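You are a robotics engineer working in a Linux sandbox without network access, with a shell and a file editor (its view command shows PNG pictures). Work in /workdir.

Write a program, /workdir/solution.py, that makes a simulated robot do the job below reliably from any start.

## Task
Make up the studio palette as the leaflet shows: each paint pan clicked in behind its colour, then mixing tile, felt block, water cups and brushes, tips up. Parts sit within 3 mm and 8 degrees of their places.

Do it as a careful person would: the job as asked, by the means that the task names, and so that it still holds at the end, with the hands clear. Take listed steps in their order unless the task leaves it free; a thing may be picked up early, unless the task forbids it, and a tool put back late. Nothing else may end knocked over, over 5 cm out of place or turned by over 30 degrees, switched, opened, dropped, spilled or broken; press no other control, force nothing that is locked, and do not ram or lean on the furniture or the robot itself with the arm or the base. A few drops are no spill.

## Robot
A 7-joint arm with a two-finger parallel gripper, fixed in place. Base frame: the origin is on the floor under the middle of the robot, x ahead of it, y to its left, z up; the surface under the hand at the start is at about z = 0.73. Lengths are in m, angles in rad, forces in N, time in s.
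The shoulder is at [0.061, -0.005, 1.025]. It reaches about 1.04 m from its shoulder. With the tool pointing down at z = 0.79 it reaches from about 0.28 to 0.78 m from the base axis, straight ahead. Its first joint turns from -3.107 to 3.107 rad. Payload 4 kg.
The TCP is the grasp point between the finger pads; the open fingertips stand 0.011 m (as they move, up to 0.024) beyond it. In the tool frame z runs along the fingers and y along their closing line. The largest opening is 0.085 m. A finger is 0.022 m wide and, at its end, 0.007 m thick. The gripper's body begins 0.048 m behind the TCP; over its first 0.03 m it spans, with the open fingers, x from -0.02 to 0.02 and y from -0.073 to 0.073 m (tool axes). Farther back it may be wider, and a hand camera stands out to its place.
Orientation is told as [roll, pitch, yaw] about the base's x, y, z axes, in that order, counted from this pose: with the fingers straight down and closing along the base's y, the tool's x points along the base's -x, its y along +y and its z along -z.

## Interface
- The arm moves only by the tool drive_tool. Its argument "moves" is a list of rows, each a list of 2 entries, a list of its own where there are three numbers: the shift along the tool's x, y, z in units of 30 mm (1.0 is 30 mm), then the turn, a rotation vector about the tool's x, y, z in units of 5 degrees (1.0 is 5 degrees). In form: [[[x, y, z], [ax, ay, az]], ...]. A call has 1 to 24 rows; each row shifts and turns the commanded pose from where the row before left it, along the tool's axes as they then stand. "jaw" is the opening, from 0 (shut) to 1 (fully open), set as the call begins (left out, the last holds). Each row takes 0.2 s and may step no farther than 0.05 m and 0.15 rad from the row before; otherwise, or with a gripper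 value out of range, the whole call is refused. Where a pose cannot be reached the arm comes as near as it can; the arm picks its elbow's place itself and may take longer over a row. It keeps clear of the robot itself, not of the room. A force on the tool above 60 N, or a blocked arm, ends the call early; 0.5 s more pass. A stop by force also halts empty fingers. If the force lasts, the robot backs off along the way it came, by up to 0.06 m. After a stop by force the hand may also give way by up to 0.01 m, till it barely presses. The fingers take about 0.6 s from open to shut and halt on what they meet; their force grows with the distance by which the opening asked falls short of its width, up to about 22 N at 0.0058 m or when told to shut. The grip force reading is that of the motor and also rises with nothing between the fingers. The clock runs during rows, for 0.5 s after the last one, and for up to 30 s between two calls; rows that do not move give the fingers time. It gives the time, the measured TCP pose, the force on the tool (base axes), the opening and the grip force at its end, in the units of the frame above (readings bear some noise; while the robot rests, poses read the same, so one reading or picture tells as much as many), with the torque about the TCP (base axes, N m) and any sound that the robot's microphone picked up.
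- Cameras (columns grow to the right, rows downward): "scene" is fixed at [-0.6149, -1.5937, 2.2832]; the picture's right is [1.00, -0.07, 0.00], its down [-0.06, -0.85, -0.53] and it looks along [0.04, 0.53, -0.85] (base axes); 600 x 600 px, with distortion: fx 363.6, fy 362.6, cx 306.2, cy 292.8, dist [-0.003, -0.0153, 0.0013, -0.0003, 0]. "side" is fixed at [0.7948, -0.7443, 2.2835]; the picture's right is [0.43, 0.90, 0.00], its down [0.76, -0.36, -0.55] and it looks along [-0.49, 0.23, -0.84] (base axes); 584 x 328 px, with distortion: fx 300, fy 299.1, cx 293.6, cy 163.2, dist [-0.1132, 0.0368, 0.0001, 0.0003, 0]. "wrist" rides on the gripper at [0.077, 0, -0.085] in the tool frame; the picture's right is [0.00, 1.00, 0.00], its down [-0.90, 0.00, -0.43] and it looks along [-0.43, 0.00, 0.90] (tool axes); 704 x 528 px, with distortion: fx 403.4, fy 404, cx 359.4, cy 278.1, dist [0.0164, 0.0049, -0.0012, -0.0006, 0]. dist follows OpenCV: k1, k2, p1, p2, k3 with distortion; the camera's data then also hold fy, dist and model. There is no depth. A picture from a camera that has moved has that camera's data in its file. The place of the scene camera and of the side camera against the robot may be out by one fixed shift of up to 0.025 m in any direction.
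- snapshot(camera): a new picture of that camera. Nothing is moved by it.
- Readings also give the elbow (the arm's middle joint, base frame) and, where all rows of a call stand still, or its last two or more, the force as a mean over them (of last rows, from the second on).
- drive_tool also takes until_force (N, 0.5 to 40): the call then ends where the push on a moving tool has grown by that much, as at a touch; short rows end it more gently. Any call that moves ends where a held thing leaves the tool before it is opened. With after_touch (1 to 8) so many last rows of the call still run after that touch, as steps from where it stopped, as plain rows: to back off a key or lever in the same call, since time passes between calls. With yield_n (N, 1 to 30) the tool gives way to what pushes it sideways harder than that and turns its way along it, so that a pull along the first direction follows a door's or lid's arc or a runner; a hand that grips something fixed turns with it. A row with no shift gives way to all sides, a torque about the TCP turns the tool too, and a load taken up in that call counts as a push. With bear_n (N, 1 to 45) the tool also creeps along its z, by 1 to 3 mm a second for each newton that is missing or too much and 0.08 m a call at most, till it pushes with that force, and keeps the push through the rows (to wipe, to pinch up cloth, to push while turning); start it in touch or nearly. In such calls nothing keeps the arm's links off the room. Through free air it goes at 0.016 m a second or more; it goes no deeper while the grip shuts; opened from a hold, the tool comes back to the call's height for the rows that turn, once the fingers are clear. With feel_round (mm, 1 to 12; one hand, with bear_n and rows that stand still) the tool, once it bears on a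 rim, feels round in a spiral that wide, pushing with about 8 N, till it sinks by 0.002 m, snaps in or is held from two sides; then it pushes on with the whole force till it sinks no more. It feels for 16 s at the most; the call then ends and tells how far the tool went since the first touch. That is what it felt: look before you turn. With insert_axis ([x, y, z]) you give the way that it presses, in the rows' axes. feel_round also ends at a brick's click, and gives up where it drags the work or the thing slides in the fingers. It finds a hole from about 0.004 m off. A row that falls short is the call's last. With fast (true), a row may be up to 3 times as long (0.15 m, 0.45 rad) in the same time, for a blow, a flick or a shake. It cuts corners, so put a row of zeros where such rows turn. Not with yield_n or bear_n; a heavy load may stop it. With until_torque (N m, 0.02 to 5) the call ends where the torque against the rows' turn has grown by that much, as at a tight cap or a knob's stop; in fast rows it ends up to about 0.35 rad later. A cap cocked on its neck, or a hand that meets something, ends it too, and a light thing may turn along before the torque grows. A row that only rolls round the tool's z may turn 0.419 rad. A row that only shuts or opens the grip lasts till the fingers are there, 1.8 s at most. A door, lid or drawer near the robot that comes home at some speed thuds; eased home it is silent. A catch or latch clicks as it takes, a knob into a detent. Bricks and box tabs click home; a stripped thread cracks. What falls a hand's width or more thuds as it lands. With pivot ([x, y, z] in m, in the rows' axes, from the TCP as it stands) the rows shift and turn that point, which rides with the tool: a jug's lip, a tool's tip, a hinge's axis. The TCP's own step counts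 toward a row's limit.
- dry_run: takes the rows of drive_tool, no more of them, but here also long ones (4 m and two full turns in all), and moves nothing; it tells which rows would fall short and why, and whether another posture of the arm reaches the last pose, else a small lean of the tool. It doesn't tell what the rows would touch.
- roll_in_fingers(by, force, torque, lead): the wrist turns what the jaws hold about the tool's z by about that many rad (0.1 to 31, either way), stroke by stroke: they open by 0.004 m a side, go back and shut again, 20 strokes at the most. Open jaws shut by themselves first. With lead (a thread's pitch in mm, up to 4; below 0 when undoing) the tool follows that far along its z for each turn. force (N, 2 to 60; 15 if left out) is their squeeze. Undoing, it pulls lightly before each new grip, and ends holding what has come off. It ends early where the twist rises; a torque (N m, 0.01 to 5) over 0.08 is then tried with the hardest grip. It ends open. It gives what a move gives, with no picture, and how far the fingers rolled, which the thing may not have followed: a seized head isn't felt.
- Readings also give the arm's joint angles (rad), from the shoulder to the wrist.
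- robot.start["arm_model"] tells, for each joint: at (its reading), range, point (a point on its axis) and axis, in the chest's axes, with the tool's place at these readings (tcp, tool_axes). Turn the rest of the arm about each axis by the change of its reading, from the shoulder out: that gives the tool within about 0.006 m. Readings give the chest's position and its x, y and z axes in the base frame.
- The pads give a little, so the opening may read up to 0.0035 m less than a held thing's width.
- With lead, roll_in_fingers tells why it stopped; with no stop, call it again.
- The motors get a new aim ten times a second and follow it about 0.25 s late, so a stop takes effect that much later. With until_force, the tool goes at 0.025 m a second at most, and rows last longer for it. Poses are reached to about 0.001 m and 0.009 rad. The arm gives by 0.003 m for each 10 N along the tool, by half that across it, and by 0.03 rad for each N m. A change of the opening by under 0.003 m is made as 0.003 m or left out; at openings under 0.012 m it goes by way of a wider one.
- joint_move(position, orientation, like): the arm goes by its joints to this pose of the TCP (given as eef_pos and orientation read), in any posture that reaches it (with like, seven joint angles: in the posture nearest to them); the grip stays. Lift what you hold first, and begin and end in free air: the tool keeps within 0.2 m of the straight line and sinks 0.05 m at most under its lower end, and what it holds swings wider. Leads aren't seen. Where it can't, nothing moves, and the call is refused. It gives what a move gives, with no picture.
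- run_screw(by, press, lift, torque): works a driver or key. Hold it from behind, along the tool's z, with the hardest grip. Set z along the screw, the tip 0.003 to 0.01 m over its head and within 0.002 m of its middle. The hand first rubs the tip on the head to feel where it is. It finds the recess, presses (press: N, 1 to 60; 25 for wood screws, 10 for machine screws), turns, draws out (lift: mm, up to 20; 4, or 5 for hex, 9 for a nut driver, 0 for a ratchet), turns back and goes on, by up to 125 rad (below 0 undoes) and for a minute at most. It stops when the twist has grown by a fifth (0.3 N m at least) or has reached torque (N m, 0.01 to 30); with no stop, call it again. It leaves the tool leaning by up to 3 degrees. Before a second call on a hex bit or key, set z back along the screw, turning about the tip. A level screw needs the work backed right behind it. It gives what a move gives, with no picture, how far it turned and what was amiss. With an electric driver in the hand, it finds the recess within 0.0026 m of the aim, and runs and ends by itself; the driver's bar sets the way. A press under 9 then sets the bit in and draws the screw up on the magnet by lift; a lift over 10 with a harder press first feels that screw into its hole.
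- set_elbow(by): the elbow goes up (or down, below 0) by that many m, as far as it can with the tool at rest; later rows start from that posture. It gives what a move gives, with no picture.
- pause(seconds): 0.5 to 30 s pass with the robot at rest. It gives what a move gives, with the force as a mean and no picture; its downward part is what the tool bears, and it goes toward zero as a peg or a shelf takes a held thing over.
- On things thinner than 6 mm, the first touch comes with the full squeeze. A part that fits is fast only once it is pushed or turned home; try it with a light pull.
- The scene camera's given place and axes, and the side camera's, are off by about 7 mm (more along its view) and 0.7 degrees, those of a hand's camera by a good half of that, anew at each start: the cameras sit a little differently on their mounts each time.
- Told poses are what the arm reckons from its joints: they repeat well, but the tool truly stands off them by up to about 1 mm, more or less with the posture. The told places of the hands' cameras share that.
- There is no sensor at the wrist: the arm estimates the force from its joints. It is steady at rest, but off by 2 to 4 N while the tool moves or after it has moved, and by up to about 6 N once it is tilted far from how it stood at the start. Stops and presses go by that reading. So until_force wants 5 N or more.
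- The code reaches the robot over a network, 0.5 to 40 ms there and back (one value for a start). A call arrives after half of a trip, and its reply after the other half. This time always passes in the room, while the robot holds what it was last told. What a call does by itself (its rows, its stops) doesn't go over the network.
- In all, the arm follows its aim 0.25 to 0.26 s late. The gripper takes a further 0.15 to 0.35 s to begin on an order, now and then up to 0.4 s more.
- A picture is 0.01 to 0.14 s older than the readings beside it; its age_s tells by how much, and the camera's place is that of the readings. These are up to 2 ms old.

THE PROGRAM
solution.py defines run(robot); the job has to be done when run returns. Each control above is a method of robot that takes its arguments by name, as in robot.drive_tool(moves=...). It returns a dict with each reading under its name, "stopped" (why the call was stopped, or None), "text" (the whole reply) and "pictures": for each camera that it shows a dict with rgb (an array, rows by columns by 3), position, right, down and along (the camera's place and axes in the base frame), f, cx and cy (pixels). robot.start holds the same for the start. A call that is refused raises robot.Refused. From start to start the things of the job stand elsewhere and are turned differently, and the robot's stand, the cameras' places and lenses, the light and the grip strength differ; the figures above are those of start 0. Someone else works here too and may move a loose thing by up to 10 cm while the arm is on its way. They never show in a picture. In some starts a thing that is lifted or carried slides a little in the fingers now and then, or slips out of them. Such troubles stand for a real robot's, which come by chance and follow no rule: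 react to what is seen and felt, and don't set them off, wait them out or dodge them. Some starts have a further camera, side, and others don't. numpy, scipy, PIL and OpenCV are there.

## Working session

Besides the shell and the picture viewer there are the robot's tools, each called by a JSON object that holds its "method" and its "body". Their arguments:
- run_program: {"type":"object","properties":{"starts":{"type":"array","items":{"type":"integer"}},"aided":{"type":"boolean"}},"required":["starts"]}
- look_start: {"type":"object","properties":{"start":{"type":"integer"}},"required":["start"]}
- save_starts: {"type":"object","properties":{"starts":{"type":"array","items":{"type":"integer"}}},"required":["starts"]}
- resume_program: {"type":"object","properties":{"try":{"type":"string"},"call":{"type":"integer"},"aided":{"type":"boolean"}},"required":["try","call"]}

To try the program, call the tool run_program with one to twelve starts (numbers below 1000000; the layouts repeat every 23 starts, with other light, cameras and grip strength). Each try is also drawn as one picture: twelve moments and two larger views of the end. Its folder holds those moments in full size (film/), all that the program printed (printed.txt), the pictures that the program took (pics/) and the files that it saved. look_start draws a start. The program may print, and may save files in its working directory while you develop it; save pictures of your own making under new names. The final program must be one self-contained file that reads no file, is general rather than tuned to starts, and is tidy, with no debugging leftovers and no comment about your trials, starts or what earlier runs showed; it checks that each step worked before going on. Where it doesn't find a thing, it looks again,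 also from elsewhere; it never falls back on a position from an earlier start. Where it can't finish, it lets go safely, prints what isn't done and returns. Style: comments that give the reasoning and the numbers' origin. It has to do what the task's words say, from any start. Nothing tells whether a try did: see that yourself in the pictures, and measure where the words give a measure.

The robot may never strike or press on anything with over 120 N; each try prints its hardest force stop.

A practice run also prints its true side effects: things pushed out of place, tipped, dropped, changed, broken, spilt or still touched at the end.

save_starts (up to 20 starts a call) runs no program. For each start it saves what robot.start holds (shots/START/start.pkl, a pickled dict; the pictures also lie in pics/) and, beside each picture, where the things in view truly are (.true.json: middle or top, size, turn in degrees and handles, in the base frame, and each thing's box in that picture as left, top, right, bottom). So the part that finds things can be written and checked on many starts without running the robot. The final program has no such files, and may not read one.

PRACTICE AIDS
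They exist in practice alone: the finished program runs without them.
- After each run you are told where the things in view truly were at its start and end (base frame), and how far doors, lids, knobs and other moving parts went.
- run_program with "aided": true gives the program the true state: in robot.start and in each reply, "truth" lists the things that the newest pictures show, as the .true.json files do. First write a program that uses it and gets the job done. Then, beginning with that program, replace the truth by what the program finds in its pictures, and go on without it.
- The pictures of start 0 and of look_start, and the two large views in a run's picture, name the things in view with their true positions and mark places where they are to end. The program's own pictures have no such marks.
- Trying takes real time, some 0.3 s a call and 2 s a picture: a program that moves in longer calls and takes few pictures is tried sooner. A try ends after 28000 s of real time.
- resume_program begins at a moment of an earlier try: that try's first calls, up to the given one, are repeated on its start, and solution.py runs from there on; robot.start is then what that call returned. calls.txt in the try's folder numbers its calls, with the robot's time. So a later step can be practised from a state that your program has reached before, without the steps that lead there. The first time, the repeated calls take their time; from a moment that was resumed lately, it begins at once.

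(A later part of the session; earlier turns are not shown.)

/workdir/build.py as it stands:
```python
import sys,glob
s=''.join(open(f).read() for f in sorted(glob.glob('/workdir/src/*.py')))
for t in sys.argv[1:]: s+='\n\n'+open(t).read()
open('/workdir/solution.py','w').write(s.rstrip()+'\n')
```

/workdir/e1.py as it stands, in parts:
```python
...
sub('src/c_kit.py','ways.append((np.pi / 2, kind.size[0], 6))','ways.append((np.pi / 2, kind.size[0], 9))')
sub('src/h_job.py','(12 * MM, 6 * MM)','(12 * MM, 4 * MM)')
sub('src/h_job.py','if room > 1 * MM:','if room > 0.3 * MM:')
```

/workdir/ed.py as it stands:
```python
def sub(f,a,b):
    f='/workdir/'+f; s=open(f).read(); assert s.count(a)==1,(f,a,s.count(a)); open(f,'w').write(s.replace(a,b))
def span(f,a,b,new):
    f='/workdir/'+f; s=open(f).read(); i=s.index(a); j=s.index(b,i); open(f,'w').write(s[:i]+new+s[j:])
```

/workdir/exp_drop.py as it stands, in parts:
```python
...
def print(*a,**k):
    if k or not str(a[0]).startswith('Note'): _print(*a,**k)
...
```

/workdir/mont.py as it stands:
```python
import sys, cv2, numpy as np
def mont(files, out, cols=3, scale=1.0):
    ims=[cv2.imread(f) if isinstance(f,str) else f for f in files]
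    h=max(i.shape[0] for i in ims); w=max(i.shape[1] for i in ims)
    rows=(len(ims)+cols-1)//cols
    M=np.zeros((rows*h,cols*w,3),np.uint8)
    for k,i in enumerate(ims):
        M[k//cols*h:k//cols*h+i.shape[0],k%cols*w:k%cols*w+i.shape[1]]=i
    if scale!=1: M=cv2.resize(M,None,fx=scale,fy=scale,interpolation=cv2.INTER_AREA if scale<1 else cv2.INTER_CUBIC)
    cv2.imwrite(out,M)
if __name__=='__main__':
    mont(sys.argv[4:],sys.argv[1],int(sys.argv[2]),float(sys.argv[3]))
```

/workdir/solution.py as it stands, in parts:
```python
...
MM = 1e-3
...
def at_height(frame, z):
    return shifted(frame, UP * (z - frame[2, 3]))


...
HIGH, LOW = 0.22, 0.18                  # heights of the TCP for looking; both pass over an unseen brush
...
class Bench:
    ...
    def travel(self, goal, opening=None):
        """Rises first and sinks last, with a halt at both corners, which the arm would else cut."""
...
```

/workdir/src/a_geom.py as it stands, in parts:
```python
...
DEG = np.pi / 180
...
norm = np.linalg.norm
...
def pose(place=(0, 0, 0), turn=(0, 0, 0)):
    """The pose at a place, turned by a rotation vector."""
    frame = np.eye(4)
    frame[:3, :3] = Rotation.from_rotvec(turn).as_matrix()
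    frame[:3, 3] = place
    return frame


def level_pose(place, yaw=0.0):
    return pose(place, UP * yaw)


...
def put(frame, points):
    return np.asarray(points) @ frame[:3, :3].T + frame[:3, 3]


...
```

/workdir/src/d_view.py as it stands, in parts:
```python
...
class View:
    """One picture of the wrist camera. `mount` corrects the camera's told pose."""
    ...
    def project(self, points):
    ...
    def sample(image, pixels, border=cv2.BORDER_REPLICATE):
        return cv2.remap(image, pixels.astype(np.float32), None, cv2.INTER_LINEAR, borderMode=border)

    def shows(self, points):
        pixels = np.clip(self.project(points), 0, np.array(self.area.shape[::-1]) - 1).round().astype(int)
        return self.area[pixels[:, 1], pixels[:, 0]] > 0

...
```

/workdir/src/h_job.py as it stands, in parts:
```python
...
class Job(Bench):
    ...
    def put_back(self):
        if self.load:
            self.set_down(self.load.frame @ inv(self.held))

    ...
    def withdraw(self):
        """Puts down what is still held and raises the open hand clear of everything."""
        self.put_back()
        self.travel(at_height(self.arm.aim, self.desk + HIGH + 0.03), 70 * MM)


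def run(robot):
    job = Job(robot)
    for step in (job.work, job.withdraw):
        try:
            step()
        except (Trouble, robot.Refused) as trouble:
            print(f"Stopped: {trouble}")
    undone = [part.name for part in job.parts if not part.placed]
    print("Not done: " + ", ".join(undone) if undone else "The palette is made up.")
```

{"method": "run_program", "body": {"starts": [32001,32007], "aided": true}}

```text
start 32001: the program ran to its end; ended at 456 s after 260 calls; force stops 0; side effects: none; picture: runs/025_start32001/film.png
truly, at the start (base frame, m): studio palette middle [0.555, 0.065, 0.751], turned -99.0 degrees; water cup middle [0.64, -0.165, 0.757], turned -90.0 degrees; mop brush middle [0.703, -0.17, 0.805], turned -90.0 degrees; water cup middle [0.64, -0.245, 0.757], turned -90.0 degrees; mop brush middle [0.703, -0.24, 0.805], turned -90.0 degrees; mixing tile middle [0.579, -0.205, 0.746], turned -90.0 degrees; felt blotting block middle [0.52, -0.205, 0.749], turned -90.0 degrees; yellow paint pan middle [0.644, 0.36, 0.742], turned -90.0 degrees; orange paint pan middle [0.528, 0.304, 0.742], turned -90.0 degrees; pink paint pan middle [0.586, 0.36, 0.742], turned -90.0 degrees; purple paint pan middle [0.702, 0.304, 0.742], turned -90.0 degrees; blue paint pan middle [0.528, 0.416, 0.742], turned -90.0 degrees; teal paint pan middle [0.586, 0.304, 0.742], turned -90.0 degrees; brown paint pan middle [0.528, 0.36, 0.742], turned -90.0 degrees; black paint pan middle [0.644, 0.304, 0.742], turned -90.0 degrees; gold paint pan middle [0.586, 0.416, 0.742], turned -90.0 degrees
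truly, at the end (base frame, m): studio palette middle [0.556, 0.065, 0.751], turned -99.0 degrees; water cup middle [0.64, -0.165, 0.757], turned -90.0 degrees; mop brush middle [0.597, -0.079, 0.817], turned -74.0 degrees; water cup middle [0.64, -0.245, 0.757], turned -90.0 degrees; mop brush middle [0.604, -0.033, 0.817], turned -85.0 degrees; mixing tile middle [0.579, -0.205, 0.746], turned -90.0 degrees; felt blotting block middle [0.52, -0.205, 0.749], turned -90.0 degrees; blue paint pan middle [0.528, 0.416, 0.742], turned -90.0 degrees; brush stand middle [0.615, -0.205, 0.747], turned -90.0 degrees; palette leaflet middle [0.87, 0.082, 0.863], turned -88.0 degrees
f0 -0 f0 f0 f0 f0 f0 -0 -0 f0 f0 -0 f0 -0
The palette is made up.

start 32007: the program ran to its end; ended at 524 s after 278 calls; force stops 0; side effects: none; picture: runs/025_start32007/film.png
truly, at the start (base frame, m): studio palette middle [0.545, 0.011, 0.751], turned -87.0 degrees; water cup middle [0.653, -0.23, 0.757], turned -142.0 degrees; mop brush middle [0.702, -0.223, 0.805], turned -86.0 degrees; water cup middle [0.644, -0.302, 0.757], turned -86.0 degrees; mop brush middle [0.707, -0.293, 0.805], turned -86.0 degrees; mixing tile middle [0.581, -0.266, 0.746], turned -86.0 degrees; felt blotting block middle [0.522, -0.269, 0.749], turned -86.0 degrees; yellow paint pan middle [0.644, 0.31, 0.742], turned -90.0 degrees; orange paint pan middle [0.528, 0.254, 0.742], turned -90.0 degrees; red paint pan middle [0.702, 0.366, 0.742], turned -90.0 degrees; pink paint pan middle [0.586, 0.31, 0.742], turned -90.0 degrees; purple paint pan middle [0.702, 0.254, 0.742], turned -90.0 degrees; blue paint pan middle [0.528, 0.366, 0.742], turned -90.0 degrees; teal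 paint pan middle [0.586, 0.254, 0.742], turned -90.0 degrees; green paint pan middle [0.702, 0.31, 0.742], turned -90.0 degrees; brown paint pan middle [0.528, 0.31, 0.742], turned -90.0 degrees
truly, at the end (base frame, m): studio palette middle [0.545, 0.011, 0.751], turned -87.0 degrees; water cup middle [0.653, -0.23, 0.757], turned -142.0 degrees; mop brush middle [0.612, -0.076, 0.817], turned -102.0 degrees; water cup middle [0.644, -0.302, 0.757], turned -86.0 degrees; mop brush middle [0.614, -0.121, 0.817], turned -107.0 degrees; mixing tile middle [0.581, -0.266, 0.746], turned -86.0 degrees; felt blotting block middle [0.522, -0.269, 0.749], turned -86.0 degrees; yellow paint pan middle [0.644, 0.31, 0.742], turned -90.0 degrees; orange paint pan middle [0.528, 0.254, 0.742], turned -90.0 degrees; red paint pan middle [0.702, 0.366, 0.742], turned -90.0 degrees; pink paint pan middle [0.586, 0.31, 0.742], turned -90.0 degrees; purple paint pan middle [0.702, 0.254, 0.742], turned -90.0 degrees; blue paint pan middle [0.528, 0.366, 0.742], turned -90.0 degrees; teal paint pan middle [0.586, 0.254, 0.742], turned -90.0 degrees; green paint pan middle [0.702, 0.31, 0.742], turned -90.0 degrees; brown paint pan middle [0.528, 0.31, 0.742], turned -90.0 degrees
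-0 f0 f0 f0 f0 f3! f0 f0 f3! f0 -0 -0 -0 -0
The palette is made up.
```

```bash
cd /workdir && python - <<'E'
from ed import *
sub('src/h_job.py','''        """Puts down what is still held and raises the open hand clear of everything."""
        self.put_back()
        self.travel(at_height(self.arm.aim, self.desk + HIGH + 0.03), 70 * MM)
''','''        """Raises the hand clear of everything; it opens only if nothing would fall from it."""
        self.travel(at_height(self.arm.aim, self.desk + HIGH + 0.03), None if self.load else 70 * MM)
''')
sub('src/h_job.py','for step in (job.work, job.withdraw):','for step in (job.work, job.put_back, job.withdraw):')
E
python build.py && python -c "import solution" && awk 'length>110' solution.py | wc -l && cp solution.py old/solution_final1.py && tail -45 solution.py && grep -n -E "open\(|pickle|import " solution.py
```

```text
0
        while queue:
            part, tries = queue.pop(0)
            try:
                self.put_in(part)
            except (Trouble, self.robot.Refused) as trouble:
                print(f"Note: {trouble}")
                place, cost = (len(queue), TRIES // 2) if isinstance(trouble, Stuck) else (0, 1)
                if tries > cost:
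                    queue.insert(place, (part, tries - cost))

    def inspect(self):
        """Looks the palette over. A part that no picture shows at home has to be seen to again."""
        doubtful = [part for part in self.parts if part.placed]
        for view, palette in itertools.islice(self.palette_views(np.zeros(3)), len(SIDES)):
            doubtful = [part for part in doubtful if not self.fit_seated(view, part, palette @ part.seat)[1]]
            if not doubtful:
                break
        for part in doubtful:
            part.frame, part.placed, part.lost = self.frame_of(part), False, True

    def work(self):
        self.arm.take_posture()
        self.calibrate()
        self.read_swatches()
        for last_round in (False, True):
            for kind in (PAN, TILE, FELT, CUP, BRUSH):
                self.put_all_in([part for part in self.parts if part.kind is kind and not part.placed])
            if not last_round:
                self.put_back()
                self.inspect()

    def withdraw(self):
        """Raises the hand clear of everything; it opens only if nothing would fall from it."""
        self.travel(at_height(self.arm.aim, self.desk + HIGH + 0.03), None if self.load else 70 * MM)


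def run(robot):
    job = Job(robot)
    for step in (job.work, job.put_back, job.withdraw):
        try:
            step()
        except (Trouble, robot.Refused) as trouble:
            print(f"Stopped: {trouble}")
    undone = [part.name for part in job.parts if not part.placed]
    print("Not done: " + ", ".join(undone) if undone else "The palette is made up.")
11:import copy
12:import itertools
13:import re
14:from dataclasses import dataclass
16:import cv2
17:import numpy as np
18:from scipy.ndimage import gaussian_filter1d, maximum_filter
19:from scipy.optimize import least_squares, linear_sum_assignment
20:from scipy.spatial.transform import Rotation
```

{"method": "run_program", "body": {"starts": [40000,41001,42002,43003,44004,45005,46006,47007,48008,49009,50010,51011]}}

```text
start 40000: the program ran to its end; ended at 674 s after 413 calls; force stops 0; side effects: none; picture: runs/026_start40000/film.png
truly, at the start (base frame, m): studio palette middle [0.542, 0.074, 0.751], turned -85.0 degrees; water cup middle [0.618, -0.171, 0.757], turned -78.0 degrees; mop brush middle [0.681, -0.164, 0.805], turned -78.0 degrees; water cup middle [0.648, -0.249, 0.757], turned -51.0 degrees; mop brush middle [0.695, -0.232, 0.805], turned -78.0 degrees; mixing tile middle [0.567, -0.223, 0.746], turned -78.0 degrees; felt blotting block middle [0.509, -0.235, 0.749], turned -78.0 degrees; yellow paint pan middle [0.644, 0.36, 0.742], turned -90.0 degrees; orange paint pan middle [0.528, 0.304, 0.742], turned -90.0 degrees; red paint pan middle [0.702, 0.416, 0.742], turned -90.0 degrees; pink paint pan middle [0.586, 0.36, 0.742], turned -90.0 degrees; purple paint pan middle [0.702, 0.304, 0.742], turned -90.0 degrees; blue paint pan middle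 [0.528, 0.416, 0.742], turned -90.0 degrees; teal paint pan middle [0.586, 0.304, 0.742], turned -90.0 degrees; green paint pan middle [0.702, 0.36, 0.742], turned -90.0 degrees; brown paint pan middle [0.528, 0.36, 0.742], turned -90.0 degrees
truly, at the end (base frame, m): studio palette middle [0.536, 0.072, 0.751], turned -85.0 degrees; water cup middle [0.494, -0.046, 0.763], turned -94.0 degrees; mop brush middle [0.61, -0.056, 0.817], turned -65.0 degrees; water cup middle [0.552, -0.041, 0.763], turned -66.0 degrees; mop brush middle [0.606, -0.012, 0.817], turned -65.0 degrees; mixing tile middle [0.588, 0.162, 0.752], turned -85.0 degrees; felt blotting block middle [0.597, 0.06, 0.755], turned -86.0 degrees; yellow paint pan middle [0.533, 0.198, 0.752], turned -85.0 degrees; orange paint pan middle [0.536, 0.163, 0.752], turned -85.0 degrees; red paint pan middle [0.539, 0.128, 0.752], turned -85.0 degrees; pink paint pan middle [0.542, 0.093, 0.752], turned -85.0 degrees; purple paint pan middle [0.545, 0.058, 0.752], turned -85.0 degrees; blue paint pan middle [0.548, 0.023, 0.752], turned -85.0 degrees; teal paint pan middle [0.477, 0.193, 0.752], turned -85.0 degrees; green paint pan middle [0.48, 0.158, 0.752], turned -86.0 degrees; brown paint pan middle [0.483, 0.123, 0.752], turned -85.0 degrees
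The palette is made up.

start 41001: the program ran to its end; ended at 613 s after 409 calls; force stops 0; side effects: none; picture: runs/026_start41001/film.png
truly, at the start (base frame, m): studio palette middle [0.541, 0.015, 0.751], turned -83.0 degrees; water cup middle [0.645, -0.239, 0.757], turned -90.0 degrees; mop brush middle [0.708, -0.245, 0.805], turned -90.0 degrees; water cup middle [0.645, -0.319, 0.757], turned -90.0 degrees; mop brush middle [0.708, -0.315, 0.805], turned -90.0 degrees; mixing tile middle [0.584, -0.279, 0.746], turned -90.0 degrees; felt blotting block middle [0.525, -0.278, 0.749], turned -90.0 degrees; yellow paint pan middle [0.644, 0.31, 0.742], turned -90.0 degrees; orange paint pan middle [0.528, 0.254, 0.742], turned -90.0 degrees; red paint pan middle [0.702, 0.366, 0.742], turned -90.0 degrees; pink paint pan middle [0.586, 0.31, 0.742], turned -90.0 degrees; purple paint pan middle [0.702, 0.254, 0.742], turned -90.0 degrees; blue paint pan middle [0.528, 0.366, 0.742], turned -90.0 degrees; teal paint pan middle [0.586, 0.254, 0.742], turned -90.0 degrees; green paint pan middle [0.702, 0.31, 0.742], turned -90.0 degrees; brown paint pan middle [0.528, 0.31, 0.742], turned -90.0 degrees
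truly, at the end (base frame, m): studio palette middle [0.541, 0.016, 0.751], turned -84.0 degrees; water cup middle [0.503, -0.105, 0.763], turned -104.0 degrees; mop brush middle [0.614, -0.067, 0.817], turned -84.0 degrees; water cup middle [0.56, -0.098, 0.763], turned -103.0 degrees; mop brush middle [0.619, -0.112, 0.817], turned -105.0 degrees; mixing tile middle [0.59, 0.107, 0.752], turned -83.0 degrees; felt blotting block middle [0.602, 0.004, 0.755], turned -83.0 degrees; yellow paint pan middle [0.534, 0.141, 0.752], turned -83.0 degrees; orange paint pan middle [0.538, 0.106, 0.752], turned -83.0 degrees; red paint pan middle [0.542, 0.071, 0.752], turned -84.0 degrees; pink paint pan middle [0.546, 0.036, 0.752], turned -84.0 degrees; purple paint pan middle [0.55, 0.002, 0.752], turned -83.0 degrees; blue paint pan middle [0.554, -0.033, 0.752], turned -84.0 degrees; teal paint pan middle [0.479, 0.134, 0.752], turned -83.0 degrees; green paint pan middle [0.483, 0.1, 0.752], turned -84.0 degrees; brown paint pan middle [0.487, 0.065, 0.752], turned -83.0 degrees
The palette is made up.

start 42002: the program ran to its end; ended at 594 s after 405 calls; force stops 0; side effects: none; picture: runs/026_start42002/film.png
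truly, at the start (base frame, m): studio palette middle [0.543, -0.034, 0.751], turned -91.0 degrees; water cup middle [0.649, -0.282, 0.757], turned -97.0 degrees; mop brush middle [0.711, -0.295, 0.805], turned -97.0 degrees; water cup middle [0.639, -0.362, 0.757], turned -97.0 degrees; mop brush middle [0.702, -0.364, 0.805], turned -97.0 degrees; mixing tile middle [0.583, -0.314, 0.746], turned -97.0 degrees; felt blotting block middle [0.509, -0.312, 0.749], turned 180.0 degrees; yellow paint pan middle [0.644, 0.26, 0.742], turned -90.0 degrees; orange paint pan middle [0.528, 0.204, 0.742], turned -90.0 degrees; red paint pan middle [0.702, 0.316, 0.742], turned -90.0 degrees; pink paint pan middle [0.586, 0.26, 0.742], turned -90.0 degrees; purple paint pan middle [0.702, 0.204, 0.742], turned -90.0 degrees; blue paint pan middle [0.528, 0.316, 0.742], turned -90.0 degrees; teal paint pan middle [0.586, 0.204, 0.742], turned -90.0 degrees; green paint pan middle [0.702, 0.26, 0.742], turned -90.0 degrees; brown paint pan middle [0.528, 0.26, 0.742], turned -90.0 degrees
truly, at the end (base frame, m): studio palette middle [0.541, -0.034, 0.751], turned -90.0 degrees; water cup middle [0.547, -0.149, 0.763], turned -115.0 degrees; mop brush middle [0.604, -0.169, 0.817], turned -87.0 degrees; water cup middle [0.49, -0.149, 0.763], turned -117.0 degrees; mop brush middle [0.605, -0.124, 0.817], turned -77.0 degrees; mixing tile middle [0.602, 0.05, 0.752], turned -90.0 degrees; felt blotting block middle [0.601, -0.052, 0.755], turned -90.0 degrees; yellow paint pan middle [0.55, 0.091, 0.752], turned -91.0 degrees; orange paint pan middle [0.55, 0.056, 0.752], turned -90.0 degrees; red paint pan middle [0.55, 0.021, 0.752], turned -90.0 degrees; pink paint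 pan middle [0.55, -0.014, 0.752], turned -90.0 degrees; purple paint pan middle [0.549, -0.049, 0.752], turned -90.0 degrees; blue paint pan middle [0.549, -0.084, 0.752], turned -90.0 degrees; teal paint pan middle [0.494, 0.091, 0.752], turned -90.0 degrees; green paint pan middle [0.494, 0.056, 0.752], turned -90.0 degrees; brown paint pan middle [0.494, 0.021, 0.752], turned -90.0 degrees
The palette is made up.

start 43003: the program ran to its end; ended at 631 s after 427 calls; force stops 0; side effects: none; picture: runs/026_start43003/film.png
truly, at the start (base frame, m): studio palette middle [0.618, -0.039, 0.751], turned -82.0 degrees; water cup middle [0.69, -0.265, 0.757], turned -90.0 degrees; mop brush middle [0.753, -0.27, 0.805], turned -90.0 degrees; water cup middle [0.69, -0.345, 0.757], turned -90.0 degrees; mop brush middle [0.753, -0.34, 0.805], turned -90.0 degrees; mixing tile middle [0.629, -0.305, 0.746], turned -90.0 degrees; felt blotting block middle [0.55, -0.299, 0.749], turned 24.0 degrees; yellow paint pan middle [0.694, 0.26, 0.742], turned -90.0 degrees; orange paint pan middle [0.578, 0.204, 0.742], turned -90.0 degrees; red paint pan middle [0.752, 0.316, 0.742], turned -90.0 degrees; pink paint pan middle [0.636, 0.26, 0.742], turned -90.0 degrees; purple paint pan middle [0.752, 0.204, 0.742], turned -90.0 degrees; blue paint pan middle [0.578, 0.316, 0.742], turned -90.0 degrees; teal paint pan middle [0.636, 0.204, 0.742], turned -90.0 degrees; green paint pan middle [0.752, 0.26, 0.742], turned -90.0 degrees; brown paint pan middle [0.578, 0.26, 0.742], turned -90.0 degrees
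truly, at the end (base frame, m): studio palette middle [0.619, -0.039, 0.751], turned -82.0 degrees; water cup middle [0.583, -0.16, 0.763], turned -101.0 degrees; mop brush middle [0.692, -0.12, 0.817], turned -104.0 degrees; water cup middle [0.64, -0.153, 0.763], turned -82.0 degrees; mop brush middle [0.699, -0.164, 0.817], turned -114.0 degrees; mixing tile middle [0.666, 0.053, 0.752], turned -82.0 degrees; felt blotting block middle [0.68, -0.049, 0.755], turned 98.0 degrees; yellow paint pan middle [0.61, 0.086, 0.752], turned -82.0 degrees; orange paint pan middle [0.615, 0.052, 0.752], turned -82.0 degrees; red paint pan middle [0.619, 0.017, 0.752], turned -82.0 degrees; pink paint pan middle [0.624, -0.018, 0.752], turned -82.0 degrees; purple paint pan middle [0.628, -0.053, 0.752], turned -82.0 degrees; blue paint pan middle [0.633, -0.087, 0.752], turned -82.0 degrees; teal paint pan middle [0.555, 0.079, 0.752], turned -82.0 degrees; green paint pan middle [0.559, 0.044, 0.752], turned -83.0 degrees; brown paint pan middle [0.564, 0.01, 0.752], turned -82.0 degrees
The palette is made up.

start 44004: the program ran to its end; ended at 638 s after 424 calls; force stops 0; side effects: none; picture: runs/026_start44004/film.png
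truly, at the start (base frame, m): studio palette middle [0.565, 0.057, 0.751], turned -86.0 degrees; water cup middle [0.652, -0.168, 0.757], turned -123.0 degrees; mop brush middle [0.703, -0.17, 0.805], turned -90.0 degrees; water cup middle [0.64, -0.245, 0.757], turned -90.0 degrees; mop brush middle [0.703, -0.24, 0.805], turned -90.0 degrees; mixing tile middle [0.579, -0.205, 0.746], turned -90.0 degrees; felt blotting block middle [0.52, -0.205, 0.749], turned -90.0 degrees; yellow paint pan middle [0.644, 0.36, 0.742], turned -90.0 degrees; orange paint pan middle [0.528, 0.304, 0.742], turned -90.0 degrees; red paint pan middle [0.702, 0.416, 0.742], turned -90.0 degrees; pink paint pan middle [0.586, 0.36, 0.742], turned -90.0 degrees; purple paint pan middle [0.702, 0.304, 0.742], turned -90.0 degrees; blue paint pan middle [0.528, 0.416, 0.742], turned -90.0 degrees; teal paint pan middle [0.586, 0.304, 0.742], turned -90.0 degrees; green paint pan middle [0.702, 0.36, 0.742], turned -90.0 degrees; brown paint pan middle [0.528, 0.36, 0.742], turned -90.0 degrees
truly, at the end (base frame, m): studio palette middle [0.562, 0.056, 0.751], turned -86.0 degrees; water cup middle [0.519, -0.062, 0.763], turned -129.0 degrees; mop brush middle [0.635, -0.074, 0.817], turned -85.0 degrees; water cup middle [0.576, -0.058, 0.763], turned -95.0 degrees; mop brush middle [0.632, -0.029, 0.817], turned -76.0 degrees; mixing tile middle [0.616, 0.145, 0.752], turned -86.0 degrees; felt blotting block middle [0.624, 0.042, 0.755], turned -86.0 degrees; yellow paint pan middle [0.56, 0.181, 0.752], turned -86.0 degrees; orange paint pan middle [0.563, 0.147, 0.752], turned -86.0 degrees; red paint pan middle [0.566, 0.112, 0.752], turned -86.0 degrees; pink paint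 pan middle [0.568, 0.077, 0.752], turned -86.0 degrees; purple paint pan middle [0.571, 0.042, 0.752], turned -86.0 degrees; blue paint pan middle [0.573, 0.007, 0.752], turned -86.0 degrees; teal paint pan middle [0.504, 0.177, 0.752], turned -86.0 degrees; green paint pan middle [0.507, 0.142, 0.752], turned -86.0 degrees; brown paint pan middle [0.51, 0.107, 0.752], turned -85.0 degrees
Note: brush 2 is not in its place yet
The palette is made up.

start 45005: the program ran to its end; ended at 636 s after 421 calls; force stops 0; side effects: none; picture: runs/026_start45005/film.png
truly, at the start (base frame, m): studio palette middle [0.538, 0.073, 0.751], turned -85.0 degrees; water cup middle [0.622, -0.171, 0.757], turned -85.0 degrees; mop brush middle [0.686, -0.17, 0.805], turned -85.0 degrees; water cup middle [0.629, -0.25, 0.757], turned -85.0 degrees; mop brush middle [0.691, -0.24, 0.805], turned -85.0 degrees; mixing tile middle [0.565, -0.216, 0.746], turned -85.0 degrees; felt blotting block middle [0.506, -0.221, 0.749], turned -85.0 degrees; yellow paint pan middle [0.644, 0.36, 0.742], turned -90.0 degrees; orange paint pan middle [0.528, 0.304, 0.742], turned -90.0 degrees; red paint pan middle [0.702, 0.416, 0.742], turned -90.0 degrees; pink paint pan middle [0.586, 0.36, 0.742], turned -90.0 degrees; purple paint pan middle [0.702, 0.304, 0.742], turned -90.0 degrees; blue paint pan middle [0.528, 0.416, 0.742], turned -90.0 degrees; teal paint pan middle [0.586, 0.304, 0.742], turned -90.0 degrees; green paint pan middle [0.702, 0.36, 0.742], turned -90.0 degrees; brown paint pan middle [0.528, 0.36, 0.742], turned -90.0 degrees
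truly, at the end (base frame, m): studio palette middle [0.536, 0.072, 0.751], turned -84.0 degrees; water cup middle [0.554, -0.042, 0.763], turned -99.0 degrees; mop brush middle [0.614, -0.056, 0.817], turned -79.0 degrees; water cup middle [0.497, -0.049, 0.763], turned -97.0 degrees; mop brush middle [0.609, -0.011, 0.817], turned -69.0 degrees; mixing tile middle [0.587, 0.162, 0.752], turned -84.0 degrees; felt blotting block middle [0.598, 0.06, 0.755], turned -84.0 degrees; yellow paint pan middle [0.531, 0.197, 0.752], turned -84.0 degrees; orange paint pan middle [0.535, 0.162, 0.752], turned -84.0 degrees; red paint pan middle [0.538, 0.127, 0.752], turned -84.0 degrees; pink paint pan middle [0.542, 0.093, 0.752], turned -84.0 degrees; purple paint pan middle [0.546, 0.058, 0.752], turned -84.0 degrees; blue paint pan middle [0.55, 0.023, 0.752], turned -84.0 degrees; teal paint pan middle [0.475, 0.191, 0.752], turned -84.0 degrees; green paint pan middle [0.479, 0.156, 0.752], turned -84.0 degrees; brown paint pan middle [0.483, 0.122, 0.752], turned -84.0 degrees
Note: water cup 2 is not where it was seen
The palette is made up.

start 46006: the program ran to its end; ended at 641 s after 410 calls; force stops 0; side effects: none; picture: runs/026_start46006/film.png
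truly, at the start (base frame, m): studio palette middle [0.551, 0.066, 0.751], turned -91.0 degrees; water cup middle [0.643, -0.169, 0.757], turned -93.0 degrees; mop brush middle [0.706, -0.178, 0.805], turned -93.0 degrees; water cup middle [0.639, -0.249, 0.757], turned -93.0 degrees; mop brush middle [0.702, -0.248, 0.805], turned -93.0 degrees; mixing tile middle [0.58, -0.206, 0.746], turned -93.0 degrees; felt blotting block middle [0.504, -0.2, 0.749], turned 23.0 degrees; yellow paint pan middle [0.644, 0.36, 0.742], turned -90.0 degrees; orange paint pan middle [0.528, 0.304, 0.742], turned -90.0 degrees; red paint pan middle [0.702, 0.416, 0.742], turned -90.0 degrees; pink paint pan middle [0.586, 0.36, 0.742], turned -90.0 degrees; purple paint pan middle [0.702, 0.304, 0.742], turned -90.0 degrees; blue paint pan middle [0.528, 0.416, 0.742], turned -90.0 degrees; teal paint pan middle [0.586, 0.304, 0.742], turned -90.0 degrees; green paint pan middle [0.702, 0.36, 0.742], turned -90.0 degrees; brown paint pan middle [0.528, 0.36, 0.742], turned -90.0 degrees
truly, at the end (base frame, m): studio palette middle [0.55, 0.066, 0.751], turned -91.0 degrees; water cup middle [0.554, -0.05, 0.763], turned -94.0 degrees; mop brush middle [0.61, -0.07, 0.817], turned -83.0 degrees; water cup middle [0.496, -0.048, 0.763], turned -105.0 degrees; mop brush middle [0.612, -0.027, 0.817], turned -76.0 degrees; mixing tile middle [0.612, 0.149, 0.752], turned -92.0 degrees; felt blotting block middle [0.61, 0.046, 0.755], turned 89.0 degrees; yellow paint pan middle [0.561, 0.19, 0.752], turned -91.0 degrees; orange paint pan middle [0.56, 0.155, 0.752], turned -91.0 degrees; red paint pan middle [0.56, 0.12, 0.752], turned -91.0 degrees; pink paint pan middle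 [0.559, 0.085, 0.752], turned -92.0 degrees; purple paint pan middle [0.558, 0.05, 0.752], turned -91.0 degrees; blue paint pan middle [0.557, 0.015, 0.752], turned -91.0 degrees; teal paint pan middle [0.505, 0.192, 0.752], turned -91.0 degrees; green paint pan middle [0.504, 0.157, 0.752], turned -91.0 degrees; brown paint pan middle [0.504, 0.122, 0.752], turned -91.0 degrees
The palette is made up.

start 47007: the program ran to its end; ended at 636 s after 409 calls; force stops 0; side effects: none; picture: runs/026_start47007/film.png
truly, at the start (base frame, m): studio palette middle [0.542, 0.07, 0.751], turned -103.0 degrees; water cup middle [0.64, -0.165, 0.757], turned -90.0 degrees; mop brush middle [0.703, -0.17, 0.805], turned -90.0 degrees; water cup middle [0.64, -0.245, 0.757], turned -90.0 degrees; mop brush middle [0.703, -0.24, 0.805], turned -90.0 degrees; mixing tile middle [0.579, -0.205, 0.746], turned -90.0 degrees; felt blotting block middle [0.513, -0.185, 0.749], turned -171.0 degrees; yellow paint pan middle [0.644, 0.36, 0.742], turned -90.0 degrees; orange paint pan middle [0.528, 0.304, 0.742], turned -90.0 degrees; red paint pan middle [0.702, 0.416, 0.742], turned -90.0 degrees; pink paint pan middle [0.586, 0.36, 0.742], turned -90.0 degrees; purple paint pan middle [0.702, 0.304, 0.742], turned -90.0 degrees; blue paint pan middle [0.528, 0.416, 0.742], turned -90.0 degrees; teal paint pan middle [0.586, 0.304, 0.742], turned -90.0 degrees; green paint pan middle [0.702, 0.36, 0.742], turned -90.0 degrees; brown paint pan middle [0.528, 0.36, 0.742], turned -90.0 degrees
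truly, at the end (base frame, m): studio palette middle [0.541, 0.069, 0.751], turned -103.0 degrees; water cup middle [0.521, -0.044, 0.763], turned -94.0 degrees; mop brush middle [0.572, -0.077, 0.817], turned -82.0 degrees; water cup middle [0.465, -0.031, 0.763], turned -104.0 degrees; mop brush middle [0.581, -0.033, 0.817], turned -93.0 degrees; mixing tile middle [0.62, 0.138, 0.752], turned -103.0 degrees; felt blotting block middle [0.596, 0.037, 0.755], turned -103.0 degrees; yellow paint pan middle [0.578, 0.189, 0.752], turned -103.0 degrees; orange paint pan middle [0.57, 0.155, 0.752], turned -103.0 degrees; red paint pan middle [0.562, 0.121, 0.752], turned -103.0 degrees; pink paint pan middle [0.554, 0.087, 0.752], turned -104.0 degrees; purple paint pan middle [0.546, 0.053, 0.752], turned -103.0 degrees; blue paint pan middle [0.538, 0.019, 0.752], turned -103.0 degrees; teal paint pan middle [0.523, 0.202, 0.752], turned -104.0 degrees; green paint pan middle [0.515, 0.168, 0.752], turned -104.0 degrees; brown paint pan middle [0.507, 0.134, 0.752], turned -104.0 degrees
The palette is made up.

start 48008: the program ran to its end; ended at 586 s after 401 calls; force stops 0; side effects: none; picture: runs/026_start48008/film.png
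truly, at the start (base frame, m): studio palette middle [0.547, 0.069, 0.751], turned -88.0 degrees; water cup middle [0.613, -0.173, 0.757], turned -76.0 degrees; mop brush middle [0.676, -0.162, 0.805], turned -76.0 degrees; water cup middle [0.646, -0.247, 0.757], turned -111.0 degrees; mop brush middle [0.693, -0.23, 0.805], turned -76.0 degrees; mixing tile middle [0.564, -0.227, 0.746], turned -76.0 degrees; felt blotting block middle [0.492, -0.243, 0.749], turned -156.0 degrees; yellow paint pan middle [0.644, 0.36, 0.742], turned -90.0 degrees; orange paint pan middle [0.528, 0.304, 0.742], turned -90.0 degrees; red paint pan middle [0.702, 0.416, 0.742], turned -90.0 degrees; pink paint pan middle [0.586, 0.36, 0.742], turned -90.0 degrees; purple paint pan middle [0.702, 0.304, 0.742], turned -90.0 degrees; blue paint pan middle [0.528, 0.416, 0.742], turned -90.0 degrees; teal paint pan middle [0.586, 0.304, 0.742], turned -90.0 degrees; green paint pan middle [0.702, 0.36, 0.742], turned -90.0 degrees; brown paint pan middle [0.528, 0.36, 0.742], turned -90.0 degrees
truly, at the end (base frame, m): studio palette middle [0.546, 0.069, 0.751], turned -88.0 degrees; water cup middle [0.557, -0.045, 0.763], turned -94.0 degrees; mop brush middle [0.614, -0.063, 0.817], turned -66.0 degrees; water cup middle [0.499, -0.048, 0.763], turned -129.0 degrees; mop brush middle [0.612, -0.018, 0.817], turned -66.0 degrees; mixing tile middle [0.602, 0.157, 0.752], turned -88.0 degrees; felt blotting block middle [0.606, 0.054, 0.755], turned -87.0 degrees; yellow paint pan middle [0.548, 0.195, 0.752], turned -87.0 degrees; orange paint pan middle [0.55, 0.16, 0.752], turned -88.0 degrees; red paint pan middle [0.551, 0.125, 0.752], turned -88.0 degrees; pink paint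 pan middle [0.553, 0.09, 0.752], turned -87.0 degrees; purple paint pan middle [0.554, 0.055, 0.752], turned -87.0 degrees; blue paint pan middle [0.556, 0.02, 0.752], turned -87.0 degrees; teal paint pan middle [0.492, 0.192, 0.752], turned -88.0 degrees; green paint pan middle [0.494, 0.157, 0.752], turned -88.0 degrees; brown paint pan middle [0.495, 0.122, 0.752], turned -87.0 degrees
The palette is made up.

start 49009: the program ran to its end; ended at 659 s after 420 calls; force stops 0; side effects: none; picture: runs/026_start49009/film.png
truly, at the start (base frame, m): studio palette middle [0.541, -0.028, 0.751], turned -86.0 degrees; water cup middle [0.629, -0.265, 0.757], turned -93.0 degrees; mop brush middle [0.692, -0.273, 0.805], turned -93.0 degrees; water cup middle [0.624, -0.345, 0.757], turned -93.0 degrees; mop brush middle [0.688, -0.343, 0.805], turned -93.0 degrees; mixing tile middle [0.566, -0.301, 0.746], turned -93.0 degrees; felt blotting block middle [0.507, -0.297, 0.749], turned -93.0 degrees; yellow paint pan middle [0.644, 0.26, 0.742], turned -90.0 degrees; orange paint pan middle [0.528, 0.204, 0.742], turned -90.0 degrees; red paint pan middle [0.702, 0.316, 0.742], turned -90.0 degrees; pink paint pan middle [0.586, 0.26, 0.742], turned -90.0 degrees; purple paint pan middle [0.702, 0.204, 0.742], turned -90.0 degrees; blue paint pan middle [0.528, 0.316, 0.742], turned -90.0 degrees; teal paint pan middle [0.586, 0.204, 0.742], turned -90.0 degrees; green paint pan middle [0.702, 0.26, 0.742], turned -90.0 degrees; brown paint pan middle [0.528, 0.26, 0.742], turned -90.0 degrees
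truly, at the end (base frame, m): studio palette middle [0.54, -0.029, 0.751], turned -85.0 degrees; water cup middle [0.498, -0.147, 0.763], turned -109.0 degrees; mop brush middle [0.614, -0.159, 0.817], turned -80.0 degrees; water cup middle [0.556, -0.143, 0.763], turned -109.0 degrees; mop brush middle [0.61, -0.114, 0.817], turned -89.0 degrees; mixing tile middle [0.592, 0.06, 0.752], turned -86.0 degrees; felt blotting block middle [0.601, -0.042, 0.755], turned -86.0 degrees; yellow paint pan middle [0.538, 0.096, 0.752], turned -85.0 degrees; orange paint pan middle [0.54, 0.061, 0.752], turned -85.0 degrees; red paint pan middle [0.543, 0.027, 0.752], turned -86.0 degrees; pink paint pan middle [0.546, -0.008, 0.752], turned -85.0 degrees; purple paint pan middle [0.549, -0.043, 0.752], turned -86.0 degrees; blue paint pan middle [0.552, -0.078, 0.752], turned -85.0 degrees; teal paint pan middle [0.482, 0.092, 0.752], turned -85.0 degrees; green paint pan middle [0.485, 0.057, 0.752], turned -85.0 degrees; brown paint pan middle [0.487, 0.022, 0.752], turned -85.0 degrees
Note: paint pan 10 is not where it was seen
The palette is made up.

start 50010: the program ran to its end; ended at 655 s after 429 calls; force stops 0; side effects: none; picture: runs/026_start50010/film.png
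truly, at the start (base frame, m): studio palette middle [0.555, 0.065, 0.751], turned -99.0 degrees; water cup middle [0.64, -0.165, 0.757], turned -90.0 degrees; mop brush middle [0.703, -0.17, 0.805], turned -90.0 degrees; water cup middle [0.64, -0.245, 0.757], turned -90.0 degrees; mop brush middle [0.703, -0.24, 0.805], turned -90.0 degrees; mixing tile middle [0.579, -0.205, 0.746], turned -90.0 degrees; felt blotting block middle [0.52, -0.205, 0.749], turned -90.0 degrees; yellow paint pan middle [0.644, 0.36, 0.742], turned -90.0 degrees; orange paint pan middle [0.528, 0.304, 0.742], turned -90.0 degrees; red paint pan middle [0.702, 0.416, 0.742], turned -90.0 degrees; pink paint pan middle [0.586, 0.36, 0.742], turned -90.0 degrees; purple paint pan middle [0.702, 0.304, 0.742], turned -90.0 degrees; blue paint pan middle [0.528, 0.416, 0.742], turned -90.0 degrees; teal paint pan middle [0.586, 0.304, 0.742], turned -90.0 degrees; green paint pan middle [0.702, 0.36, 0.742], turned -90.0 degrees; brown paint pan middle [0.528, 0.36, 0.742], turned -90.0 degrees
truly, at the end (base frame, m): studio palette middle [0.556, 0.065, 0.751], turned -99.0 degrees; water cup middle [0.544, -0.05, 0.763], turned -98.0 degrees; mop brush middle [0.597, -0.078, 0.817], turned -76.0 degrees; water cup middle [0.487, -0.041, 0.763], turned -109.0 degrees; mop brush middle [0.604, -0.034, 0.817], turned -90.0 degrees; mixing tile middle [0.628, 0.139, 0.752], turned -99.0 degrees; felt blotting block middle [0.612, 0.038, 0.755], turned -99.0 degrees; yellow paint pan middle [0.583, 0.187, 0.752], turned -99.0 degrees; orange paint pan middle [0.578, 0.153, 0.752], turned -99.0 degrees; red paint pan middle [0.572, 0.118, 0.752], turned -99.0 degrees; pink paint pan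 middle [0.567, 0.083, 0.752], turned -99.0 degrees; purple paint pan middle [0.561, 0.049, 0.752], turned -99.0 degrees; blue paint pan middle [0.556, 0.014, 0.752], turned -99.0 degrees; teal paint pan middle [0.528, 0.196, 0.752], turned -99.0 degrees; green paint pan middle [0.522, 0.161, 0.752], turned -99.0 degrees; brown paint pan middle [0.517, 0.127, 0.752], turned -99.0 degrees
Note: paint pan 4 is no longer between the fingers
The palette is made up.

start 51011: the program ran to its end; ended at 651 s after 423 calls; force stops 0; side effects: none; picture: runs/026_start51011/film.png
truly, at the start (base frame, m): studio palette middle [0.557, 0.026, 0.751], turned -83.0 degrees; water cup middle [0.655, -0.255, 0.757], turned 171.0 degrees; mop brush middle [0.705, -0.268, 0.805], turned -106.0 degrees; water cup middle [0.624, -0.322, 0.757], turned -106.0 degrees; mop brush middle [0.686, -0.335, 0.805], turned -106.0 degrees; mixing tile middle [0.577, -0.267, 0.746], turned -106.0 degrees; felt blotting block middle [0.505, -0.249, 0.749], turned 4.0 degrees; yellow paint pan middle [0.644, 0.31, 0.742], turned -90.0 degrees; orange paint pan middle [0.528, 0.254, 0.742], turned -90.0 degrees; red paint pan middle [0.702, 0.366, 0.742], turned -90.0 degrees; pink paint pan middle [0.586, 0.31, 0.742], turned -90.0 degrees; purple paint pan middle [0.702, 0.254, 0.742], turned -90.0 degrees; blue paint pan middle [0.528, 0.366, 0.742], turned -90.0 degrees; teal paint pan middle [0.586, 0.254, 0.742], turned -90.0 degrees; green paint pan middle [0.702, 0.31, 0.742], turned -90.0 degrees; brown paint pan middle [0.528, 0.31, 0.742], turned -90.0 degrees
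truly, at the end (base frame, m): studio palette middle [0.556, 0.026, 0.751], turned -83.0 degrees; water cup middle [0.576, -0.087, 0.763], turned 178.0 degrees; mop brush middle [0.629, -0.056, 0.817], turned -43.0 degrees; water cup middle [0.519, -0.095, 0.763], turned -111.0 degrees; mop brush middle [0.635, -0.1, 0.817], turned -106.0 degrees; mixing tile middle [0.605, 0.117, 0.752], turned -83.0 degrees; felt blotting block middle [0.619, 0.015, 0.755], turned 97.0 degrees; yellow paint pan middle [0.549, 0.151, 0.752], turned -83.0 degrees; orange paint pan middle [0.553, 0.116, 0.752], turned -83.0 degrees; red paint pan middle [0.557, 0.081, 0.752], turned -83.0 degrees; pink paint pan middle [0.562, 0.047, 0.752], turned -83.0 degrees; purple paint pan middle [0.566, 0.012, 0.752], turned -83.0 degrees; blue paint pan middle [0.57, -0.023, 0.752], turned -83.0 degrees; teal paint pan middle [0.493, 0.144, 0.752], turned -83.0 degrees; green paint pan middle [0.498, 0.109, 0.752], turned -83.0 degrees; brown paint pan middle [0.502, 0.075, 0.752], turned -83.0 degrees
Note: paint pan 4 is no longer between the fingers
Note: brush 2 is not in its place yet
The palette is made up.
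```

```bash
cd /workdir && ls runs/026_start46006 runs/026_start46006/film; ls runs/026_start46006/pics | tail -6; cat runs/026_start46006/printed.txt | head; tail -5 runs/026_start46006/calls.txt | cut -c1-250; cmp solution.py old/solution_final1.py && echo same
```

```text
runs/026_start46006:
calls.txt
film
film.png
pics
printed.txt
solution.py

runs/026_start46006/film:
00_0s.png
01_65s.png
02_118s.png
03_153s.png
04_180s.png
05_212s.png
06_280s.png
07_341s.png
08_401s.png
09_471s.png
10_551s.png
11_641s.png
437_wrist.json
437_wrist.png
440_wrist.json
440_wrist.png
442_wrist.json
442_wrist.png
The palette is made up.
406 634.9 s drive_tool
407 635.0 s snapshot
408 639.5 s drive_tool
409 639.6 s snapshot
410 640.9 s drive_tool
same
```

View /workdir/runs/026_start46006/film.png

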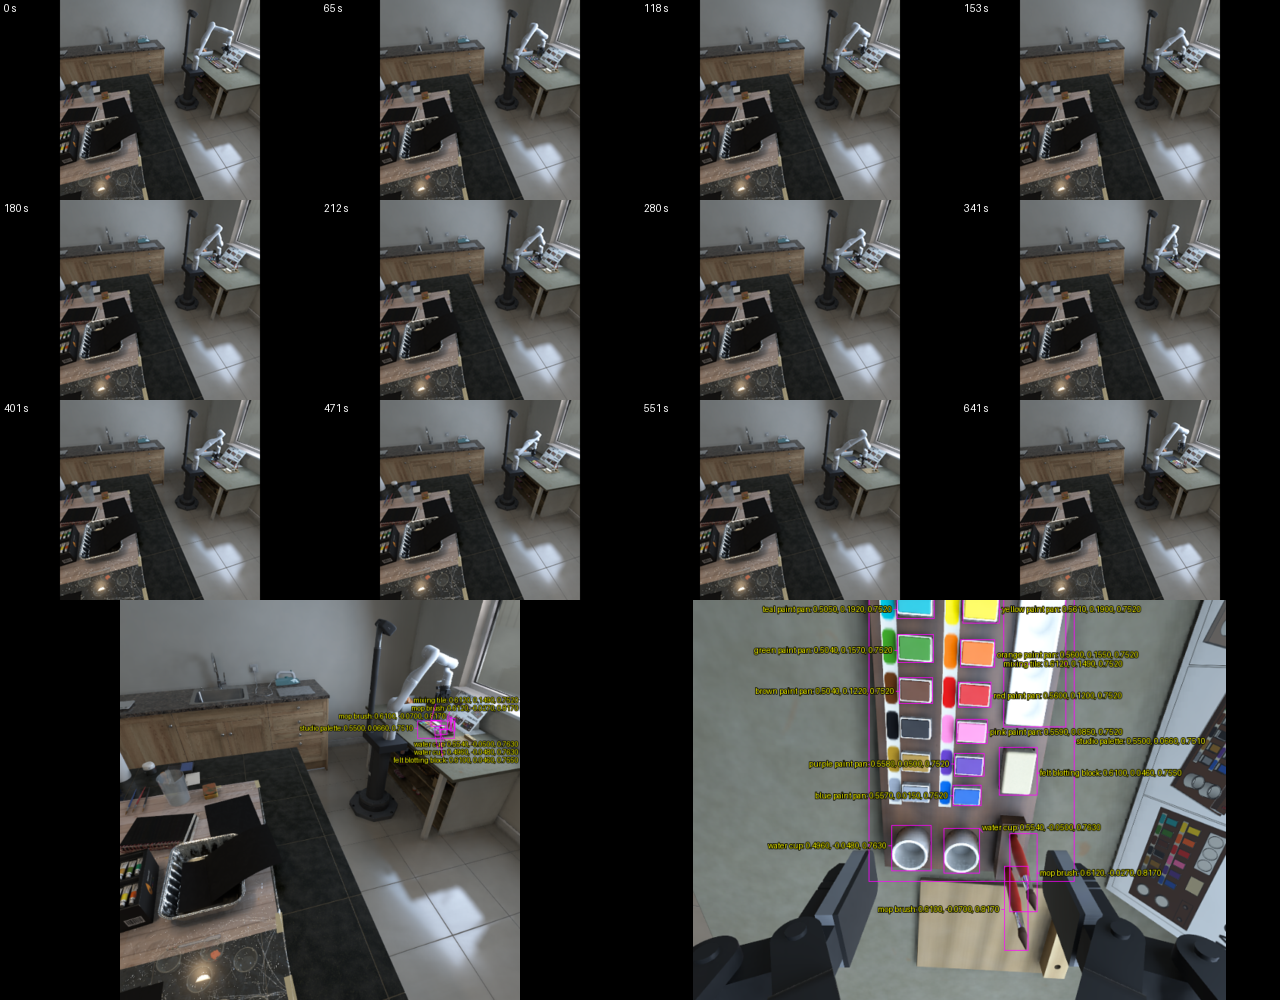

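```bash
cd /workdir && cat > t37.py <<'E'
from dev import *
# true end places (mm): palette x y yaw; cup, brush, cup, brush, tile, felt, yellow..blue, teal, green, brown
D={40000:"536 72 -85 494 -46 610 -56 552 -41 606 -12 588 162 597 60 533 198 536 163 539 128 542 93 545 58 548 23 477 193 480 158 483 123",
41001:"541 16 -84 503 -105 614 -67 560 -98 619 -112 590 107 602 4 534 141 538 106 542 71 546 36 550 2 554 -33 479 134 483 100 487 65",
42002:"541 -34 -90 547 -149 604 -169 490 -149 605 -124 602 50 601 -52 550 91 550 56 550 21 550 -14 549 -49 549 -84 494 91 494 56 494 21",
43003:"619 -39 -82 583 -160 692 -120 640 -153 699 -164 666 53 680 -49 610 86 615 52 619 17 624 -18 628 -53 633 -87 555 79 559 44 564 10",
44004:"562 56 -86 519 -62 635 -74 576 -58 632 -29 616 145 624 42 560 181 563 147 566 112 568 77 571 42 573 7 504 177 507 142 510 107",
45005:"536 72 -84 554 -42 614 -56 497 -49 609 -11 587 162 598 60 531 197 535 162 538 127 542 93 546 58 550 23 475 191 479 156 483 122",
46006:"550 66 -91 554 -50 610 -70 496 -48 612 -27 612 149 610 46 561 190 560 155 560 120 559 85 558 50 557 15 505 192 504 157 504 122",
47007:"541 69 -103 521 -44 572 -77 465 -31 581 -33 620 138 596 37 578 189 570 155 562 121 554 87 546 53 538 19 523 202 515 168 507 134",
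48008:"546 69 -88 557 -45 614 -63 499 -48 612 -18 602 157 606 54 548 195 550 160 551 125 553 90 554 55 556 20 492 192 494 157 495 122",
49009:"540 -29 -85 498 -147 614 -159 556 -143 610 -114 592 60 601 -42 538 96 540 61 543 27 546 -8 549 -43 552 -78 482 92 485 57 487 22",
50010:"556 65 -99 544 -50 597 -78 487 -41 604 -34 628 139 612 38 583 187 578 153 572 118 567 83 561 49 556 14 528 196 522 161 517 127",
51011:"556 26 -83 576 -87 629 -56 519 -95 635 -100 605 117 619 15 549 151 553 116 557 81 562 47 566 12 570 -23 493 144 498 109 502 75"}
pans=np.array([(x,8) for x in range(-125,51,35)]+[(x,-48) for x in (-125,-90,-55)],float)
ims=[]
for s,t in D.items():
    a=np.array(t.split(),float); P=a[3:].reshape(-1,2)
    def loc(v,Q):
        c,n=np.cos(v[2]),np.sin(v[2]); return (Q-v[:2])@np.array([[c,-n],[n,c]])
    v=least_squares(lambda v:np.r_[(loc(v,P[6:])-pans).ravel(),v[:2]-a[:2]],[a[0],a[1],a[2]*DEG]).x
    L=loc(v,P); near=lambda p,c:min(norm(p-np.array(q)) for q in c)
    cups=[(115,6),(115,-52)]; br=[(135,63),(90,63)]
    print(s,'pans %.1f tile %.1f felt %.1f cups %.1f %.1f brushes %.1f %.1f'%(norm(L[6:]-pans,axis=1).max(),near(L[4],[(-85,60)]),near(L[5],[(18,60)]),near(L[0],cups),near(L[2],cups),near(L[1],br),near(L[3],br)))
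    fs=sorted(glob.glob(f'runs/026_start{s}/pics/*_wrist.png'),key=lambda f:int(f.split('/')[-1].split('_')[0]))[-3:]
    F=level_pose((v[0]*MM,v[1]*MM,0.76),v[2]); x,y=np.meshgrid(np.arange(-160,160,0.8),np.arange(95,-95,-0.8)); G=put(F,np.dstack([x,y,0*x])*MM); best=None
    for f in fs:
        p=json.load(open(f[:-3]+'json')); p['rgb']=cv2.imread(f)[:,:,::-1]; V=View(p,np.eye(4),pose((0,0,9)),0.08)
        k=V.shows(G.reshape(-1,3)).mean()+0.3*(V.camera[2,3]>1.0)
        if best is None or k>best[0]: best=k,V.sample(V.rgb,V.project(G),cv2.BORDER_CONSTANT)[:,:,::-1].astype(np.uint8).copy()
    cv2.putText(best[1],str(s),(4,14),0,0.5,(0,255,255),1); ims.append(best[1])
cv2.imwrite('v/a.png',np.vstack([np.hstack(ims[i:i+3]) for i in range(0,12,3)]))
E
timeout 200 python t37.py
```

```text
40000 pans 0.4 tile 0.3 felt 0.3 cups 0.7 0.7 brushes 0.7 0.3
41001 pans 0.6 tile 0.5 felt 0.6 cups 1.2 0.5 brushes 0.8 0.9
42002 pans 0.5 tile 0.6 felt 0.5 cups 0.2 1.2 brushes 0.5 1.1
43003 pans 0.6 tile 1.1 felt 0.4 cups 1.2 1.2 brushes 0.7 0.6
44004 pans 0.6 tile 1.1 felt 1.3 cups 0.5 0.7 brushes 0.5 0.5
45005 pans 0.6 tile 0.9 felt 0.5 cups 0.7 1.0 brushes 0.7 0.4
46006 pans 0.6 tile 0.2 felt 0.2 cups 0.7 0.6 brushes 1.0 1.4
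47007 pans 0.3 tile 0.8 felt 1.1 cups 0.1 0.5 brushes 0.5 1.3
48008 pans 0.5 tile 0.3 felt 0.6 cups 0.1 0.2 brushes 1.0 1.0
49009 pans 0.7 tile 1.0 felt 0.1 cups 1.0 1.0 brushes 0.9 0.5
50010 pans 0.5 tile 0.6 felt 0.3 cups 0.4 0.6 brushes 0.2 0.2
51011 pans 0.6 tile 0.6 felt 1.1 cups 0.6 0.6 brushes 0.6 0.5
```

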